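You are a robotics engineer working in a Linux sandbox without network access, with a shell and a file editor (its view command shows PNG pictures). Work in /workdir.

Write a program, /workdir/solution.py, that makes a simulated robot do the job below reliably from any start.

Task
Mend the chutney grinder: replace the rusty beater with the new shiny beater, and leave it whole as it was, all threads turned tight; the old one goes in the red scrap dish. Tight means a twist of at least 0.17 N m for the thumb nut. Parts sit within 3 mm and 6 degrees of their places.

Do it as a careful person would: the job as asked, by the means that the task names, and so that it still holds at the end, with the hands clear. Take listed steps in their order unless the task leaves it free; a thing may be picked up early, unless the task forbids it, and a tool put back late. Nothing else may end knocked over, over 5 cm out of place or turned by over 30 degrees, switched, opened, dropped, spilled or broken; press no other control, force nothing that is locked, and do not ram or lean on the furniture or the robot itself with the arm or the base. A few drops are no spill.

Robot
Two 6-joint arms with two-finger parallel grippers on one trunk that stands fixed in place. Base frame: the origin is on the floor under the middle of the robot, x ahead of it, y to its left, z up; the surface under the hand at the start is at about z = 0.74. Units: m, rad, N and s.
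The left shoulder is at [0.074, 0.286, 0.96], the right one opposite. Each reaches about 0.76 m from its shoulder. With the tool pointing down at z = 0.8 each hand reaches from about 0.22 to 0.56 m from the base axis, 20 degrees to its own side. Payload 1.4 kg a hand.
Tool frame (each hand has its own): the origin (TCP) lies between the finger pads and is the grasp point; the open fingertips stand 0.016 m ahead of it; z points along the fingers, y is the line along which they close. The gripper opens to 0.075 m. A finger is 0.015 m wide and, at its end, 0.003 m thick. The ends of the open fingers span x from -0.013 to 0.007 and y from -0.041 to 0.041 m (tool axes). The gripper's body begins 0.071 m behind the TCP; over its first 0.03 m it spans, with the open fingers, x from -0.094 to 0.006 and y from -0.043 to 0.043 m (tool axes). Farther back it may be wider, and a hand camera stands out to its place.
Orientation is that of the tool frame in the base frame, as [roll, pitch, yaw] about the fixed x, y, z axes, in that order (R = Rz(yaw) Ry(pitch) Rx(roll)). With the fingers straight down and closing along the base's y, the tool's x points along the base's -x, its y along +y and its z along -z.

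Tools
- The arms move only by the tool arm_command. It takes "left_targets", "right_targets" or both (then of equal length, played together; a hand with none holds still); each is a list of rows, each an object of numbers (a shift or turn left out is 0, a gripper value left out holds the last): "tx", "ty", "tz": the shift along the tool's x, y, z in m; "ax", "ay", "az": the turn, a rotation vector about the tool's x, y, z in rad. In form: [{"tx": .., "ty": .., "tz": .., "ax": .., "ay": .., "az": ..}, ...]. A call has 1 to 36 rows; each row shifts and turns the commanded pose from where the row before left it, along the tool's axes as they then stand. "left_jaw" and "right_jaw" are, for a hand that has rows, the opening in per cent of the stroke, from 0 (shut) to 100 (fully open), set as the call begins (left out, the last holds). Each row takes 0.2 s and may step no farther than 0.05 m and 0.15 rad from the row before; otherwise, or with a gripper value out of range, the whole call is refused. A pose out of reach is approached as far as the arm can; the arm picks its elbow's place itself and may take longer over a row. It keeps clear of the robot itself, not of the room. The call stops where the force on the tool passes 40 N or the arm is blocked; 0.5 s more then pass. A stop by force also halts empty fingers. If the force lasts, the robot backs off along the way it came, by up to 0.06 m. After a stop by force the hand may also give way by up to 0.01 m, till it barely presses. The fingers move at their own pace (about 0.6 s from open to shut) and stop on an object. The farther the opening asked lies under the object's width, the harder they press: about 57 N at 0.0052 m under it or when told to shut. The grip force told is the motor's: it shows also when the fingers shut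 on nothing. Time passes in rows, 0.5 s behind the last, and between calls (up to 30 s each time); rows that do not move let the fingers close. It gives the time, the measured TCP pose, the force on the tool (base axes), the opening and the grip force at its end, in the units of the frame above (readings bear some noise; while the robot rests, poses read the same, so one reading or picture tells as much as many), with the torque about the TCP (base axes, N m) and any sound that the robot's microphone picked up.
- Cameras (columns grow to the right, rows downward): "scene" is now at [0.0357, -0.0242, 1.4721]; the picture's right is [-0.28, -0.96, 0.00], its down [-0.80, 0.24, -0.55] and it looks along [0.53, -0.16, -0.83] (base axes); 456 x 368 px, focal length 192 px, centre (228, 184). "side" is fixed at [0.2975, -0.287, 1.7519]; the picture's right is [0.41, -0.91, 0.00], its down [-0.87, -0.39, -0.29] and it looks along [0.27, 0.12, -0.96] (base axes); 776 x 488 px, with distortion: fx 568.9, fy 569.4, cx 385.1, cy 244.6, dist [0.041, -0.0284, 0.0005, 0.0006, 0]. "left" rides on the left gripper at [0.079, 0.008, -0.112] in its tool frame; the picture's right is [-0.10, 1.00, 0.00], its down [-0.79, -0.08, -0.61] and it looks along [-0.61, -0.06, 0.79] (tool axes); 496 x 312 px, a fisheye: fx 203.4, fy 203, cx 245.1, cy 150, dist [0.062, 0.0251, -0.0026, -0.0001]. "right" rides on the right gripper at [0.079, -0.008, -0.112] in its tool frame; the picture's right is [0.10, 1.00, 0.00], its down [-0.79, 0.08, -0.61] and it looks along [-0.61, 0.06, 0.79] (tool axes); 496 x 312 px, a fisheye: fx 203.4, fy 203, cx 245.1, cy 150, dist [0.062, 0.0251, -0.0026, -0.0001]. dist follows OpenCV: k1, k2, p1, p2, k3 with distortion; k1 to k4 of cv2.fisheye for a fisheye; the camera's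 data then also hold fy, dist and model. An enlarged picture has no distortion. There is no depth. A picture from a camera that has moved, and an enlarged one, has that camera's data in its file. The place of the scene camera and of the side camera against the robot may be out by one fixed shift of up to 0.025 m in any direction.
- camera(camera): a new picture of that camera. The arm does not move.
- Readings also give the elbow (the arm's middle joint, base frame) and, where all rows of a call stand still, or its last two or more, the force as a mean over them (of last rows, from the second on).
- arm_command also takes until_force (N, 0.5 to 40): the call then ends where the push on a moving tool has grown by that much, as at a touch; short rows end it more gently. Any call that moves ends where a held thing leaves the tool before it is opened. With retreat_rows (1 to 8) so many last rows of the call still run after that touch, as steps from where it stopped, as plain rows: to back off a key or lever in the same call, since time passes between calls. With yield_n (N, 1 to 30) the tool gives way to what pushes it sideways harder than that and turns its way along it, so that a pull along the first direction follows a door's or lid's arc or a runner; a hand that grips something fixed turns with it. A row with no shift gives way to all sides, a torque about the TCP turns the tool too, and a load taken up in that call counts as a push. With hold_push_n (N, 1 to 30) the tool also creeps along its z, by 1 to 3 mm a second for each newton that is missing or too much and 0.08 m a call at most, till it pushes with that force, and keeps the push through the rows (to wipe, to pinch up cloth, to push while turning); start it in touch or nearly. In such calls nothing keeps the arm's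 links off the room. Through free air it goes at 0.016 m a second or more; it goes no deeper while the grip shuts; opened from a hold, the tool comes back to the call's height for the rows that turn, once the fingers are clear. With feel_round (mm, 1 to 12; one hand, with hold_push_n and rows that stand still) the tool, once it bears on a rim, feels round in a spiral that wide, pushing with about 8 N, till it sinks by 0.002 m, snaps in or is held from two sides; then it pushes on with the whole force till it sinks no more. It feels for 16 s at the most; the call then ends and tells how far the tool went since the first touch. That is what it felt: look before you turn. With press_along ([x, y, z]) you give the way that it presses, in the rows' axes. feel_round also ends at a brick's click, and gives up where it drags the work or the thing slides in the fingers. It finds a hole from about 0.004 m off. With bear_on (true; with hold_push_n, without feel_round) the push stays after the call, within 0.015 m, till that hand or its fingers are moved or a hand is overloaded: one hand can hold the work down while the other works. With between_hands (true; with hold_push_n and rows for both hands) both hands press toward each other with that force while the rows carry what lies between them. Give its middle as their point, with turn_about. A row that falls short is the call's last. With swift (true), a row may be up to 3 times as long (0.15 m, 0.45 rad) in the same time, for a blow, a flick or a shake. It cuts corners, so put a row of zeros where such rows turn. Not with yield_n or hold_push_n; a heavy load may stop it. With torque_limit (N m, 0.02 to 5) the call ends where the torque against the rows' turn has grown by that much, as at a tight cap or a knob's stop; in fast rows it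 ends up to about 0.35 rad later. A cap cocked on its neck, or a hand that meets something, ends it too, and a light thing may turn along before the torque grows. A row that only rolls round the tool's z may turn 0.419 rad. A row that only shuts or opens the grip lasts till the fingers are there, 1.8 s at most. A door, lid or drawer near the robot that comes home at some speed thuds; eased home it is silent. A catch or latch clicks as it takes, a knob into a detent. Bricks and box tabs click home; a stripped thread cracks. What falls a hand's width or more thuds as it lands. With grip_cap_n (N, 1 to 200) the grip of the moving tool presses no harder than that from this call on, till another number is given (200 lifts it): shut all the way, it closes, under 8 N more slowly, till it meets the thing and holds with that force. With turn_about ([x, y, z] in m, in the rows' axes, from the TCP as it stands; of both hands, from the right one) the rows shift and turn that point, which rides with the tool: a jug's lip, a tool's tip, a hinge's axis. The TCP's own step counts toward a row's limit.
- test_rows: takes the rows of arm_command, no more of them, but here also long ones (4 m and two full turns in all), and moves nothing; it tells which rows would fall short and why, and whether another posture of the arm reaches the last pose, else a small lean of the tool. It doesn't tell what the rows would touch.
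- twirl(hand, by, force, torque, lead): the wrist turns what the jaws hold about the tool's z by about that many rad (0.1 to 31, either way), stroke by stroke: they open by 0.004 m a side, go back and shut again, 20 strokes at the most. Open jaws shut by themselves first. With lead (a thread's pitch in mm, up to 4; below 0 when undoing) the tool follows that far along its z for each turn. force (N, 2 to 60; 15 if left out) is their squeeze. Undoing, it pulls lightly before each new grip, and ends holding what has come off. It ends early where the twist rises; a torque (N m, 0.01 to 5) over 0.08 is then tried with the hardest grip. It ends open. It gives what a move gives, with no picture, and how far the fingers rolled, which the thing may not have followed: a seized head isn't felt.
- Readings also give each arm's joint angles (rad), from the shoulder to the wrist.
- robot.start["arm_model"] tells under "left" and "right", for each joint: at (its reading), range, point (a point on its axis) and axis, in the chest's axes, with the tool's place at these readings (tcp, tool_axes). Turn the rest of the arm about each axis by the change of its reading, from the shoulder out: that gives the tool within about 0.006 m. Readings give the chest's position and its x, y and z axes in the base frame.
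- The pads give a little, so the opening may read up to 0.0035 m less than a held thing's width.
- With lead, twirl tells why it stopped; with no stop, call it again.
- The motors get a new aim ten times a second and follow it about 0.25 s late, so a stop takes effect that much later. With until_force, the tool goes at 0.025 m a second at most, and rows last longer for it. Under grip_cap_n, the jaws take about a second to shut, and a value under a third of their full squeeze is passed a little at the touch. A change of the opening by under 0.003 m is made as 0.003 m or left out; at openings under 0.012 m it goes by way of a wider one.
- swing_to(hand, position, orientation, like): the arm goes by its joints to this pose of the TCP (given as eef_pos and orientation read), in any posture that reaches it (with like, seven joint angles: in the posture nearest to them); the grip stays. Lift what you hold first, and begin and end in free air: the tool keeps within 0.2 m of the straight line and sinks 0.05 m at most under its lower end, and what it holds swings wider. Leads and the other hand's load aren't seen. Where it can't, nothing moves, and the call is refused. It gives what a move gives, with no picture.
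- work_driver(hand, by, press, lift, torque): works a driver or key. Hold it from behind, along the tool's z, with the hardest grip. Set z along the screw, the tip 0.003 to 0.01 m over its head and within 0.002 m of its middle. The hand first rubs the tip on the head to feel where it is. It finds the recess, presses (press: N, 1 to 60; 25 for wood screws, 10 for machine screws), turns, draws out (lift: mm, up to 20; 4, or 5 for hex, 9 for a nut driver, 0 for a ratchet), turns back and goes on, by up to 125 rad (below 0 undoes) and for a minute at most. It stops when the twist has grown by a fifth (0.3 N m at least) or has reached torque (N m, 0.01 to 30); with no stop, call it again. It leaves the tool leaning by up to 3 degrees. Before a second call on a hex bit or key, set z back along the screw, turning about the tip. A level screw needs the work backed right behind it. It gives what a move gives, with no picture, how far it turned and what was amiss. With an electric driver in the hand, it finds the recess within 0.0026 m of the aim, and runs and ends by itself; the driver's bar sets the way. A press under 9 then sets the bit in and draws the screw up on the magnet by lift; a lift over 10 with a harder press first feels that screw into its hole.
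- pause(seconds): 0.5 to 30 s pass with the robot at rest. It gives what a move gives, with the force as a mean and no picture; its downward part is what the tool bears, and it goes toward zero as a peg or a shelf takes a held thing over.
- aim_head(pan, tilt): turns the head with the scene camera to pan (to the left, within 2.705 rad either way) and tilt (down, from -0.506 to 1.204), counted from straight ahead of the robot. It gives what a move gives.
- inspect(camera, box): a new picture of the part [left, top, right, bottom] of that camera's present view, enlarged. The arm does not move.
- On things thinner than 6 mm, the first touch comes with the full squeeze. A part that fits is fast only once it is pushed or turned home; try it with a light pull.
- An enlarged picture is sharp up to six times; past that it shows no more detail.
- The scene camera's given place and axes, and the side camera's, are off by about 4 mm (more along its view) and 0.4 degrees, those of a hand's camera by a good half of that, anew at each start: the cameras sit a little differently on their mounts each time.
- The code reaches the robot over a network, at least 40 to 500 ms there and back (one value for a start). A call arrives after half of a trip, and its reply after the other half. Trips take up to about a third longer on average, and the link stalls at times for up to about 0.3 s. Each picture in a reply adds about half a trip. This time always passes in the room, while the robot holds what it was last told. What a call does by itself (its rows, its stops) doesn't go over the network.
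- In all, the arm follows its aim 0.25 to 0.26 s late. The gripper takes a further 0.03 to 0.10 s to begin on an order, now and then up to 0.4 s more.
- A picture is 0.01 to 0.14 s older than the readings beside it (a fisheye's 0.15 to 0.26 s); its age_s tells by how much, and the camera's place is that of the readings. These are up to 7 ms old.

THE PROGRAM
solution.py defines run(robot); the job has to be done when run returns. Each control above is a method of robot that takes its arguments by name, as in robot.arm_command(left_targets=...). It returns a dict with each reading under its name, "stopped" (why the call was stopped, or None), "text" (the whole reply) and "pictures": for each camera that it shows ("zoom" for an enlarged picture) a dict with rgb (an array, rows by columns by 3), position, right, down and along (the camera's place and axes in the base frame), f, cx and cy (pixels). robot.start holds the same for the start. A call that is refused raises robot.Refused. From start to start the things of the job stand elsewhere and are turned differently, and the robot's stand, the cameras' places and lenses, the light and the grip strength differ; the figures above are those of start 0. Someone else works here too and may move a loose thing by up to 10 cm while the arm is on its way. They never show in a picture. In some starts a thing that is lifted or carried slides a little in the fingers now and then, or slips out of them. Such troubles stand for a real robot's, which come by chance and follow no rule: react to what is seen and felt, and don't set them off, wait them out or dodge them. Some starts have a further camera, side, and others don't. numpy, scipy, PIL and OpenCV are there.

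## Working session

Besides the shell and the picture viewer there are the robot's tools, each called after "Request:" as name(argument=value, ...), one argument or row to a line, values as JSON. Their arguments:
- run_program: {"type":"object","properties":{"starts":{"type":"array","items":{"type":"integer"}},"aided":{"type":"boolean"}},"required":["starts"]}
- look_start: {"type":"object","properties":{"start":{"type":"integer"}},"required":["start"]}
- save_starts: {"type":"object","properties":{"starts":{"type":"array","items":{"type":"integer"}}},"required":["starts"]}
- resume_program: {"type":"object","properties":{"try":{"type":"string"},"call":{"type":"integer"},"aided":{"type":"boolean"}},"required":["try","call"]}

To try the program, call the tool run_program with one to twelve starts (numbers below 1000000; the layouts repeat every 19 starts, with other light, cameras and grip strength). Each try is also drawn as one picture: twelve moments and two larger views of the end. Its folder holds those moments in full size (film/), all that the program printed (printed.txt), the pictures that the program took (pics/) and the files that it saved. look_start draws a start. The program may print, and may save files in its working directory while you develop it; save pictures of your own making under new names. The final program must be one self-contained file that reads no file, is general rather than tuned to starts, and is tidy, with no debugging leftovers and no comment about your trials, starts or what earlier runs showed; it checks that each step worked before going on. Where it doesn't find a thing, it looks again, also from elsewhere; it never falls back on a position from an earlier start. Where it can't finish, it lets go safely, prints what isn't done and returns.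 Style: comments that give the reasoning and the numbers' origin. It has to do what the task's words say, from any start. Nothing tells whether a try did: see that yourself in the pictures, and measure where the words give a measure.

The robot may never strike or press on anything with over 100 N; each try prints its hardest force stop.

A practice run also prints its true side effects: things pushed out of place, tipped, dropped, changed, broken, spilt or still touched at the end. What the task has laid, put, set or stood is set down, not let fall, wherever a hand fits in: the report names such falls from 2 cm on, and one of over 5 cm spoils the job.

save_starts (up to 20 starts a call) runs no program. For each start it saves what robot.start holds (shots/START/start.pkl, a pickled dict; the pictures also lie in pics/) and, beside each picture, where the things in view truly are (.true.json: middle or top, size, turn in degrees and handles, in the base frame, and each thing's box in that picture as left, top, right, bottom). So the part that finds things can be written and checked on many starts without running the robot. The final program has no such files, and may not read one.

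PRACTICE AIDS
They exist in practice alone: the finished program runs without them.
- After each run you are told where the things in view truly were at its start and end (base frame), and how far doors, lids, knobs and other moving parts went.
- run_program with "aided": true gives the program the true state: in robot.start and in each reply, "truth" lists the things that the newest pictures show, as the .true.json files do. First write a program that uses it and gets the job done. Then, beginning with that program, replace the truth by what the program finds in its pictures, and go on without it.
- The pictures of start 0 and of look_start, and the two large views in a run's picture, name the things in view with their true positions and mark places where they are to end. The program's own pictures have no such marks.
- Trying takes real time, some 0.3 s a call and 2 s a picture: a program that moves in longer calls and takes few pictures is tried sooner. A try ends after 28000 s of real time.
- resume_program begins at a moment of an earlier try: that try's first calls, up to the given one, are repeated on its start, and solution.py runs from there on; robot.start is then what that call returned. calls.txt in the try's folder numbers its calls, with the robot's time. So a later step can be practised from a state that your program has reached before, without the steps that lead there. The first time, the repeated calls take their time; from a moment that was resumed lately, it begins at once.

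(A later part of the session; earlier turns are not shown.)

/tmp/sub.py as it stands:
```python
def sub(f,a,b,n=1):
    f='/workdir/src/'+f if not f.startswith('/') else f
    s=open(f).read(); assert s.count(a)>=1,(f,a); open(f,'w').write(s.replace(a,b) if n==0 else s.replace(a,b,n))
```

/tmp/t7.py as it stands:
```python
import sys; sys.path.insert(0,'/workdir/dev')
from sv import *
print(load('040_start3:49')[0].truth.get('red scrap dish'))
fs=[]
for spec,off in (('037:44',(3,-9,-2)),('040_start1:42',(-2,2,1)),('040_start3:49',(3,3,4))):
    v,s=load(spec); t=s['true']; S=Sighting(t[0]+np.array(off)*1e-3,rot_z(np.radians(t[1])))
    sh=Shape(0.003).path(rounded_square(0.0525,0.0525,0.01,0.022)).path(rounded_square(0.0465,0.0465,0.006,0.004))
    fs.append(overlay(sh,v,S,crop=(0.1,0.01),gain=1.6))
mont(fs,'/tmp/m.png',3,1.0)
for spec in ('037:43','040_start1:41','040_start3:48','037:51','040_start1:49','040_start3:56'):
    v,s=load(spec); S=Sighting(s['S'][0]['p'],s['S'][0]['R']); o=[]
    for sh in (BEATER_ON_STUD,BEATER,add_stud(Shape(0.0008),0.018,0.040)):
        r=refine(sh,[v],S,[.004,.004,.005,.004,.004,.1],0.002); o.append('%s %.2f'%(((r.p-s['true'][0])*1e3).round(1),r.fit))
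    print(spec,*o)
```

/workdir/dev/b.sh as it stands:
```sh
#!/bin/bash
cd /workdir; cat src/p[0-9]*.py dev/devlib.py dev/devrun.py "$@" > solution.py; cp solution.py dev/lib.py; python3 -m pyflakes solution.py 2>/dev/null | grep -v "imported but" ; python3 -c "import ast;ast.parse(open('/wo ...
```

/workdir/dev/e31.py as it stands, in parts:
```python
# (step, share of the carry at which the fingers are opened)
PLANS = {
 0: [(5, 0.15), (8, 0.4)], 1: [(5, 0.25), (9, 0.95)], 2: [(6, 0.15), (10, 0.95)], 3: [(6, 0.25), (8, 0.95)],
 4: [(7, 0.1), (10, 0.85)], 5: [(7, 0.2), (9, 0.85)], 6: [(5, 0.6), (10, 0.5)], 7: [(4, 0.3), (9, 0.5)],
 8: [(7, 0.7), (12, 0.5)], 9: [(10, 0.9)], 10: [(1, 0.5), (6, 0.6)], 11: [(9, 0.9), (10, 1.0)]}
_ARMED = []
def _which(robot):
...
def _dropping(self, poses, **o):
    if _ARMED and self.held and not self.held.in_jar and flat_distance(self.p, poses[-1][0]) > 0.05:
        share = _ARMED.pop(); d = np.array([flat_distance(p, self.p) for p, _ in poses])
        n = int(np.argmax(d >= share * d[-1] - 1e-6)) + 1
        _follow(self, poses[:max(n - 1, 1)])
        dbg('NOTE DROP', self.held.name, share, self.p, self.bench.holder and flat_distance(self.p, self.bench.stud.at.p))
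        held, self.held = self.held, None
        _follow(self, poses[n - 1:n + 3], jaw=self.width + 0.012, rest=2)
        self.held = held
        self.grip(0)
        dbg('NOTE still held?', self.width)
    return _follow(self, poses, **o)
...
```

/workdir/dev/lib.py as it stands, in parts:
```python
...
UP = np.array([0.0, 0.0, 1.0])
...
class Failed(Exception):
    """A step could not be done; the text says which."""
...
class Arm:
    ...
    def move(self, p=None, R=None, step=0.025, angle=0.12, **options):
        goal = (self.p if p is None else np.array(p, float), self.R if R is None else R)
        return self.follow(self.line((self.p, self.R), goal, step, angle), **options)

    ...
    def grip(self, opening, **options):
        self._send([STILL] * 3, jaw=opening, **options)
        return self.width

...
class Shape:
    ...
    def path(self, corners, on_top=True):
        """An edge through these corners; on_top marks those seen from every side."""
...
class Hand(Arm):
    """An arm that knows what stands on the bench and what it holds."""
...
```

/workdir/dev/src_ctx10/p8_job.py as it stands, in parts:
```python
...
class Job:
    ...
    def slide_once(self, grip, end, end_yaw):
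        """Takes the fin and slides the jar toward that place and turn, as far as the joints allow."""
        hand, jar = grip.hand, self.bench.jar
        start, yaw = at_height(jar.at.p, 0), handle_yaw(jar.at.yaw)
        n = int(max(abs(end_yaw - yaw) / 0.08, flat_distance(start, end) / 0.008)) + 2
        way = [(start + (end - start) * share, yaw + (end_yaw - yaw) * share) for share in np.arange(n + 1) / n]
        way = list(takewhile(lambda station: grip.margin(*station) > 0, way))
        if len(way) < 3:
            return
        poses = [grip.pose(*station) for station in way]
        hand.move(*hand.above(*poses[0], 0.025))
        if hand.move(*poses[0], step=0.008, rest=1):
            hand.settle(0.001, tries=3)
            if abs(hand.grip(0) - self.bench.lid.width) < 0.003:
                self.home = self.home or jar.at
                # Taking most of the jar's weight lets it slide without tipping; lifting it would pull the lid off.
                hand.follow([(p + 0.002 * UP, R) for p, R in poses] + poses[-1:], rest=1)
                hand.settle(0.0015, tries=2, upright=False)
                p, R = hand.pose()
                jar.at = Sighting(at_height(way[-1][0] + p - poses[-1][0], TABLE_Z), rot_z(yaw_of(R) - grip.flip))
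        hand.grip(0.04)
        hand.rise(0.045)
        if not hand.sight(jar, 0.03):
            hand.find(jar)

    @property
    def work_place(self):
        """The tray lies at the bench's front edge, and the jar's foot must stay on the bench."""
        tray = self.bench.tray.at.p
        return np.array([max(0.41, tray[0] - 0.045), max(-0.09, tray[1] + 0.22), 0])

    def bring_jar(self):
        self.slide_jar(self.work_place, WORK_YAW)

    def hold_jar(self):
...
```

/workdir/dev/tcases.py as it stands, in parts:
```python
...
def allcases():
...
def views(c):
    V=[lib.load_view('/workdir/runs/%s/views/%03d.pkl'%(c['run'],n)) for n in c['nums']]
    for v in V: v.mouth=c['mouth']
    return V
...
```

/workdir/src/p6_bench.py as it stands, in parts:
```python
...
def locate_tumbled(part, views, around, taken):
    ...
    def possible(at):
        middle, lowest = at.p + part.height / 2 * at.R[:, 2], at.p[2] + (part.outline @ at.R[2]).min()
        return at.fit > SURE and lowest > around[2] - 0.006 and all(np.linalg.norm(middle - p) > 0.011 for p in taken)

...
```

```bash
cd /workdir && python3 - <<'E'
import sys; sys.path.insert(0,'dev')
from sub import sub
sub('p8_job.py','''                self.home = self.home or jar.at
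''','''                self.home = self.home or jar.at
                if "pop" in hand.heard:
                    self.snap_lid_back(hand)
''')
sub('p8_job.py','''    @property
    def work_place(self):''','''    @staticmethod
    def snap_lid_back(hand):
        """Jaws that shut a little askew on the fin can lever the lid open; it would then turn without the jar."""
        p = hand.p
        for _ in range(8):      # at 1 mm to 1 or 2 N, this goes up to some 35 N
            if not hand.move(hand.p - 0.003 * UP, rest=2) or "snap" in hand.heard:
                break
        if "snap" not in hand.heard:
            hand.grip(0.04)
            raise Failed("the lid has come open in the fingers and doesn't snap shut again")
        hand.move(p)

    @property
    def work_place(self):''')
E
dev/b.sh; cat dev/tv.py; cat /tmp/t7.txt | grep beater; cd dev; python3 - <<'E'
from tcases import *
for c in allcases():
    if c['id'] in ('53.10:70','53.2:45','53.5:77','d13','d37'):
        T={}
        for v in views(c): T.update(v.truth)
        print(c['id'],c['run'],c['nums'],c['around'].round(3),c['true'],{k:t.get('centre') for k,t in T.items() if any(x in k for x in('nut','collar','beater','lid'))})
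E
```

```text
# tv.py run:firstnum ... : the four pictures of a tumbled search
import sys; sys.path.insert(0,'/workdir/dev')
from lib import *
from PIL import Image, ImageDraw
rows=[]
for a in sys.argv[1:]:
    r,n=a.split(':'); D=pickle.load(open('/workdir/runs/%s/views/%03d.t'%(r,int(n)),'rb')); row=[]
    for k in (D['nums']+[None]*4)[:4]:
        if k is None: row.append(np.zeros((320,320,3),np.uint8)); continue
        v=load_view('/workdir/runs/%s/views/%03d.pkl'%(r,k)); im=v.rgb
        row.append(cv2.resize((255*(im/255.)**0.7).astype(np.uint8),(320,320),interpolation=cv2.INTER_AREA))
    rows.append(np.hstack(row))
Image.fromarray(np.vstack(rows)).save('/tmp/m.png')
ok1  d2 rusty beater there=1 d=[-2. -4. -1.] tilt 166/166 fit 0.67 cpu 54
ok1  d6 rusty beater there=1 d=[-5.  2.  1.] tilt 144/143 fit 0.68 cpu 53
ok1  d10 rusty beater there=1 d=[-3.  3. -0.] tilt 1/0 fit 0.64 cpu 51
MISS d13 rusty beater there=1 none cpu 53
ok1  d16 rusty beater there=1 d=[-1. -1. -0.] tilt 166/167 fit 0.73 cpu 57
ok1  d19 rusty beater there=1 d=[-2. -8. -0.] tilt 10/11 fit 0.55 cpu 55
ok1  d22 rusty beater there=1 d=[-3. -2.  0.] tilt 1/0 fit 0.71 cpu 53
ok1  d25 rusty beater there=1 d=[-4.  7.  1.] tilt 47/48 fit 0.59 cpu 52
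ok1  d28 rusty beater there=1 d=[-3.  4.  1.] tilt 0/0 fit 0.70 cpu 47
ok1  d31 rusty beater there=1 d=[-3.  8. -0.] tilt 157/157 fit 0.63 cpu 43
ok1  d34 rusty beater there=1 d=[-2.  5.  0.] tilt 11/11 fit 0.57 cpu 56
MISS d37 rusty beater there=1 none cpu 52
ok1  53.10:43 shiny beater there=1 d=[-4.  3.  0.] tilt 14/14 fit 0.74 cpu 46
ok1  53.10:49 shiny beater there=1 d=[-3.  3. -2.] tilt 0/0 fit 0.72 cpu 48
ok1  53.4:64 rusty beater there=1 d=[-1. -0.  1.] tilt 18/17 fit 0.75 cpu 48
ok1  53.4:70 rusty beater there=1 d=[-1. -1.  2.] tilt 1/0 fit 0.83 cpu 42
ok1  53.5:52 rusty beater there=1 d=[ 2. -8.  1.] tilt 180/180 fit 0.77 cpu 44
ok1  53.8:82 rusty beater there=1 d=[-2.  4.  2.] tilt 13/13 fit 0.77 cpu 49
ok1  53.8:88 rusty beater there=1 d=[-0.  5.  2.] tilt 1/0 fit 0.71 cpu 45
ok0  53.10:27 shiny beater there=0 none cpu 44
ok0  53.10:31 shiny beater there=0 none cpu 37
ok0  53.10:35 shiny beater there=0 none cpu 39
ok0  53.10:39 shiny beater there=0 none cpu 44
ok0  53.4:48 rusty beater there=0 none cpu 47
d13 052_start3 [50, 51, 52, 53] [ 0.415 -0.085  0.786] {'name': 'rusty beater', 'centre': [0.411, -0.126, 0.815], 'size': [0.068, 0.068, 0.018], 'yaw': 175.0, 'tilt': 107, 'foot_top_z': [0.767, 0.863]} {'shiny beater': [0.59, -0.095, 0.749], 'sealing collar': [0.453, -0.24, 0.749], 'thumb nut': [0.425, -0.11, 0.796], 'chutney jar lid': [0.431, -0.358, 0.764], 'rusty beater': [0.411, -0.126, 0.815], 'filter lid': [0.373, 0.262, 0.753]}
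d37 052_start11 [48, 49, 50, 51] [ 0.408 -0.09   0.787] {'name': 'rusty beater', 'centre': [0.419, -0.106, 0.815], 'size': [0.068, 0.068, 0.018], 'yaw': 150.0, 'tilt': 62, 'foot_top_z': [0.769, 0.861]} {'shiny beater': [0.732, -0.286, 0.749], 'sealing collar': [0.39, -0.264, 0.749], 'thumb nut': [0.416, -0.116, 0.795], 'chutney jar lid': [0.381, -0.357, 0.764], 'rusty beater': [0.419, -0.106, 0.815], 'filter lid': [0.323, 0.262, 0.753]}
53.10:70 053_start10 [70, 71, 72, 73] [ 0.352 -0.263  0.744] {'name': 'sealing collar', 'centre': [0.378, -0.195, 0.745], 'size': [0.02, 0.019, 0.01], 'yaw': 134.0, 'tilt': 0, 'foot_top_z': [0.74, 0.75]} {'shiny beater': [0.437, -0.275, 0.753], 'sealing collar': [0.378, -0.195, 0.745], 'thumb nut': [0.315, -0.265, 0.753], 'chutney jar lid': [0.384, -0.371, 0.764], 'rusty beater': [0.415, -0.089, 0.799], 'filter lid': [0.323, 0.262, 0.753]}
53.2:45 053_start2 [45, 46, 47, 48] [ 0.459 -0.206  0.74 ] {} {'shiny beater': [0.543, -0.275, 0.753], 'thumb nut': [0.418, -0.265, 0.753], 'chutney jar lid': [0.472, -0.352, 0.764], 'rusty beater': [0.463, -0.09, 0.799], 'filter lid': [0.423, 0.262, 0.753]}
53.5:77 053_start5 [77, 78, 79, 80] [ 0.416 -0.086  0.787] {'name': 'sealing collar', 'centre': [0.407, -0.092, 0.815], 'size': [0.02, 0.019, 0.01], 'yaw': -64.0, 'tilt': 94, 'foot_top_z': [0.801, 0.829]} {'shiny beater': [0.41, -0.069, 0.815], 'sealing collar': [0.407, -0.092, 0.815], 'thumb nut': [0.314, -0.265, 0.753], 'chutney jar lid': [0.382, -0.37, 0.764], 'rusty beater': [0.624, -0.295, 0.753], 'filter lid': [0.323, 0.262, 0.753]}
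```

```bash
cd /workdir && python3 - <<'E'
import sys; sys.path.insert(0,'dev')
from sub import sub
sub('p6_bench.py','np.linalg.norm(middle - p) > 0.011 for','np.linalg.norm(middle - p) > 0.0125 for')
E
cat dev/slips.py | head -30; python3 dev/slips.py 2>&1 | tail -30 | cut -c1-250; grep -v "^ok" /tmp/t7.txt; wc -l /tmp/t7.txt
```

```text
import glob,re,sys
for f in sorted(glob.glob('/workdir/runs/*/out.txt')):
    L=open(f).read().split('\n')
    for i,l in enumerate(L):
        if 'slipped out' in l and l.startswith('NOTE'):
            calls=[(j,x) for j,x in enumerate(L[:i]) if x.startswith('  . r')]
            g=max(k for k,(j,x) in enumerate(calls[:-1]) if "'jaw': 0.0" in x)
            t=lambda x: float(re.search(r't([\d.]+)',x[5:]).group(1))
            pos=lambda x: re.search(r'\[([-\d. ]+)\] e',x).group(1)
            print(f.split('/')[-2],l[5:30],'grip t',t(calls[g][1]),'->',t(calls[-1][1]),'calls',len(calls)-1-g,pos(calls[g][1]),'=>',pos(calls[-1][1]),re.findall(r"\['.*",calls[-1][1])[0][:200] if "['" in calls[-1][1] else calls[-1][1][-60:])
043_start8 the shiny beater slipped  grip t 130.1 -> 134.5 calls 3  0.5797 -0.1513  0.7661 =>  0.545  -0.1771  0.7985 ['stopped in row 4 (right hand): the held thing left the tool; the commanded pose is now the measured one']
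045_start30 the rusty beater slipped  grip t 538.4 -> 540.8 calls 1  0.416  -0.09    0.8134 =>  0.4168 -0.0949  0.8553  F [  0.8  -1.3 -10.8] T [-0.09 -0.22 -0.01] w 0.007 g 53.3 
046_start44 the thumb nut slipped out grip t 588.0 -> 592.1 calls 3  0.3674 -0.2682  0.7611 =>  0.3656 -0.2669  0.8996 ['stopped in row 6 (right hand): the held thing left the tool; the commanded pose is now the measured one']
046_start46 the shiny beater slipped  grip t 509.1 -> 510.3 calls 1  0.4339 -0.2698  0.7655 =>  0.4344 -0.2689  0.7828 . ] F [ 0.7 -0.5 -3.2] T [ 0.01 -0.08 -0.03] w 0.0083 g 0.1 
050_start57 the shiny beater slipped  grip t 590.4 -> 594.3 calls 3  0.4894 -0.379   0.7666 =>  0.4884 -0.3786  0.8713 ['stopped in row 4 (right hand): the held thing left the tool; the commanded pose is now the measured one']
053_start0 the thumb nut slipped out grip t 443.2 -> 459.7 calls 9  0.4124 -0.0887  0.8413 =>  0.3936 -0.2044  0.891  0.  0.2] F [-2.5 -1.  -0.6] T [0.03 0.02 0.01] w 0.0 g 39.9 
053_start1 the thumb nut slipped out grip t 426.3 -> 442.8 calls 9  0.4129 -0.0909  0.8432 =>  0.3839 -0.2128  0.8914  0.2] F [ 0.3 -0.2  0.1] T [-0.01 -0.01  0.01] w 0.0 g 34.4 
053_start10 the shiny beater slipped  grip t 123.7 -> 130.8 calls 5  0.6407 -0.2545  0.7643 =>  0.4313 -0.2708  0.798  -0.3] F [ 2.7  0.2 -0.9] T [-0.01  0.   -0.04] w 0.0 g 41.7 
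053_start10 the collar slipped out of grip t 775.5 -> 783.5 calls 5  0.4108 -0.0857  0.8249 =>  0.3502 -0.2628  0.89   -0.2] F [-1.  -0.3 -0.4] T [ 0.    0.   -0.05] w 0.0 g 41.5 
053_start11 the collar slipped out of grip t 562.3 -> 570.4 calls 5  0.3532 -0.2673  0.7607 =>  0.4011 -0.0721  0.8816 .1  0.1] F [-2.3 -1.4  0.3] T [0.02 0.04 0.01] w 0.0 g 40.4 
053_start11 the thumb nut slipped out grip t 718.9 -> 727.4 calls 5  0.3091 -0.2674  0.7611 =>  0.3926 -0.0847  0.8827 .1 -0. ] F [-0.3 -0.4  0.8] T [0.   0.01 0.04] w 0.0 g 40.3 
053_start2 the collar slipped out of grip t 468.2 -> 475.0 calls 5  0.4566 -0.088   0.826  =>  0.4564 -0.206   0.891  .4 -0.3] F [4.6 1.  0.4] T [-0.03  0.06 -0.02] w 0.0 g 42.0 
053_start2 the thumb nut slipped out grip t 675.7 -> 684.5 calls 5  0.4163 -0.2629  0.7602 =>  0.4423 -0.085   0.881  -0.1] F [-1.8 -1.6  0.2] T [-0.03 -0.01 -0.02] w 0.0 g 37.3 
053_start3 the collar slipped out of grip t 518.3 -> 526.6 calls 5  0.4089 -0.0876  0.8267 =>  0.4079 -0.2353  0.8899 .2 -0.1] F [2.6 0.4 0. ] T [ 0.02  0.03 -0.05] w 0.0 g 41.6 
053_start4 the rusty beater slipped  grip t 505.6 -> 514.0 calls 5  0.4068 -0.0919  0.8142 =>  0.5164 -0.1768  0.9068 0.  0.2] F [-3.3 -1.2 -0.2] T [0.01 0.02 0.05] w 0.0 g 39.9 
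053_start4 the thumb nut slipped out grip t 959.4 -> 968.3 calls 5  0.3108 -0.2677  0.7617 =>  0.391  -0.0841  0.8823 -0.2] F [-0.6 -0.1  0.9] T [ 0.04  0.02 -0.04] w 0.0 g 40.6 
053_start5 the rusty beater slipped  grip t 448.6 -> 456.9 calls 5  0.4139 -0.0873  0.8122 =>  0.5324 -0.2134  0.8984 0.1 0.2] F [-1.2 -0.4  0.3] T [0.01 0.03 0.01] w 0.0 g 44.8 
053_start5 the collar slipped out of grip t 619.2 -> 627.5 calls 5  0.357  -0.2776  0.7602 =>  0.4043 -0.0704  0.8818 0.2 0.1] F [-2.2 -1.5  0.4] T [0.   0.06 0.01] w 0.0 g 42.8 
053_start7 the lid slipped out of th grip t 230.4 -> 246.7 calls 11  0.4132 -0.0891  0.8817 =>  0.3923 -0.2656  0.9025 .2 -0.2] F [ 0.1 -0.1 -0. ] T [0.01 0.02 0.  ] w 0.0 g 38.2 
053_start8 the rusty beater slipped  grip t 490.6 -> 500.2 calls 5  0.4085 -0.0908  0.813  =>  0.5692 -0.3241  0.944   0.4] F [-5.7  0.2 -1.1] T [-0.03 -0.06  0.04] w 0.0 g 44.2 
053_start8 the lid slipped out of th grip t 1447.6 -> 1457.4 calls 5  0.3817 -0.3566  0.7826 =>  0.4029 -0.1174  0.9987  0.2] F [-3.2 -0.9 -1.3] T [-0.04 -0.05 -0.01] w 0.0 g 41.9 
053_start9 the thumb nut slipped out grip t 565.9 -> 575.2 calls 5  0.3647 -0.2588  0.7617 =>  0.3961 -0.0839  0.8816  0. ] F [-1.5 -1.2  0.4] T [-0.04 -0.01  0.03] w 0.0 g 40.0 
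MISS 53.5:77 collar there=1 none cpu 5
BAD  53.10:70 collar there=0 d=[-68. -65.  17.] tilt 41/0 fit 0.49 cpu 5
BAD  53.10:78 collar there=0 d=[-67. -67.  19.] tilt 13/0 fit 0.49 cpu 5
FALSE 53.2:45 collar fit 0.58 [ 0.417 -0.264  0.764]
MISS d13 rusty beater there=1 none cpu 53
MISS d37 rusty beater there=1 none cpu 52
148 /tmp/t7.txt
```

```bash
cd /workdir && pkill -f t7.py; sed -e 's/poses\[n - 1:n + 3\]/poses[n - 1:n]/' dev/e31.py > dev/e33.py && cat >> dev/e33.py <<'E'
_sight = Hand.sight_tumbled
def _capped(self, part, around):
    self.looks = getattr(self, 'looks', 0) + 1
    if self.looks > 14: raise RuntimeError('too many looks')
    return _sight(self, part, around)
Hand.sight_tumbled = _capped
E
python3 - <<'E'
s=open('/workdir/dev/e33.py').read()
a=s.index('PLANS = {'); b=s.index('_ARMED = []')
s=s[:a]+'''PLANS = {
 0: [(5, 0.1), (8, 0.4)], 1: [(5, 0.25), (9, 0.95)], 2: [(6, 0.15), (10, 0.95)], 3: [(6, 0.25), (8, 0.95)],
 4: [(7, 0.1), (10, 0.85)], 5: [(5, 0.2), (9, 0.85)], 6: [(5, 0.6), (10, 0.5)], 7: [(4, 0.9), (9, 0.5)],
 8: [(6, 0.9), (10, 0.1)], 9: [(10, 0.9)], 10: [(1, 0.5), (6, 0.6)], 11: [(9, 0.1), (10, 1.0)]}
'''+s[b:]
open('/workdir/dev/e33.py','w').write(s)
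E
dev/b.sh dev/e33.py; python3 dev/mock.py 0 2>&1 | tail -3; dev/b.sh dev/e33.py
```

```text
0 |1 G[L0.50 r0.6 m0.33 c57] P[L0.50 r0.0 m1.08 c19] |2 jar:rf0.00 |3 vis:jar0.55 |4 G[L0.00 r-1.4 m0.42 c39] P[L0.00 r0.3 m0.59 c11] |5 P[L0.00 r0.0 m0.97 c17] |6 G[L0.30 r-0.8 m0.89 c9] P[L0.30 r0.0 m0.93 c19] |7 G[L0.38 r0.2 m1.16 c4] P[L0.60 r0.0 m0.31 c14 fall2] |8 G[L0.38 r0.0 m1.24 c23] room1.16/4 |9 G[L0.30 r0.8 m0.98 c15] room1.01/9 |10 G[L0.00 r0.4 m0.98 c15] room0.30/7 |11 |12 G[L0.00 r0.3 m0.59 c26] |13 jar:rf0.00 worst 0.14 0.10 t642 looks44 cpu5
```

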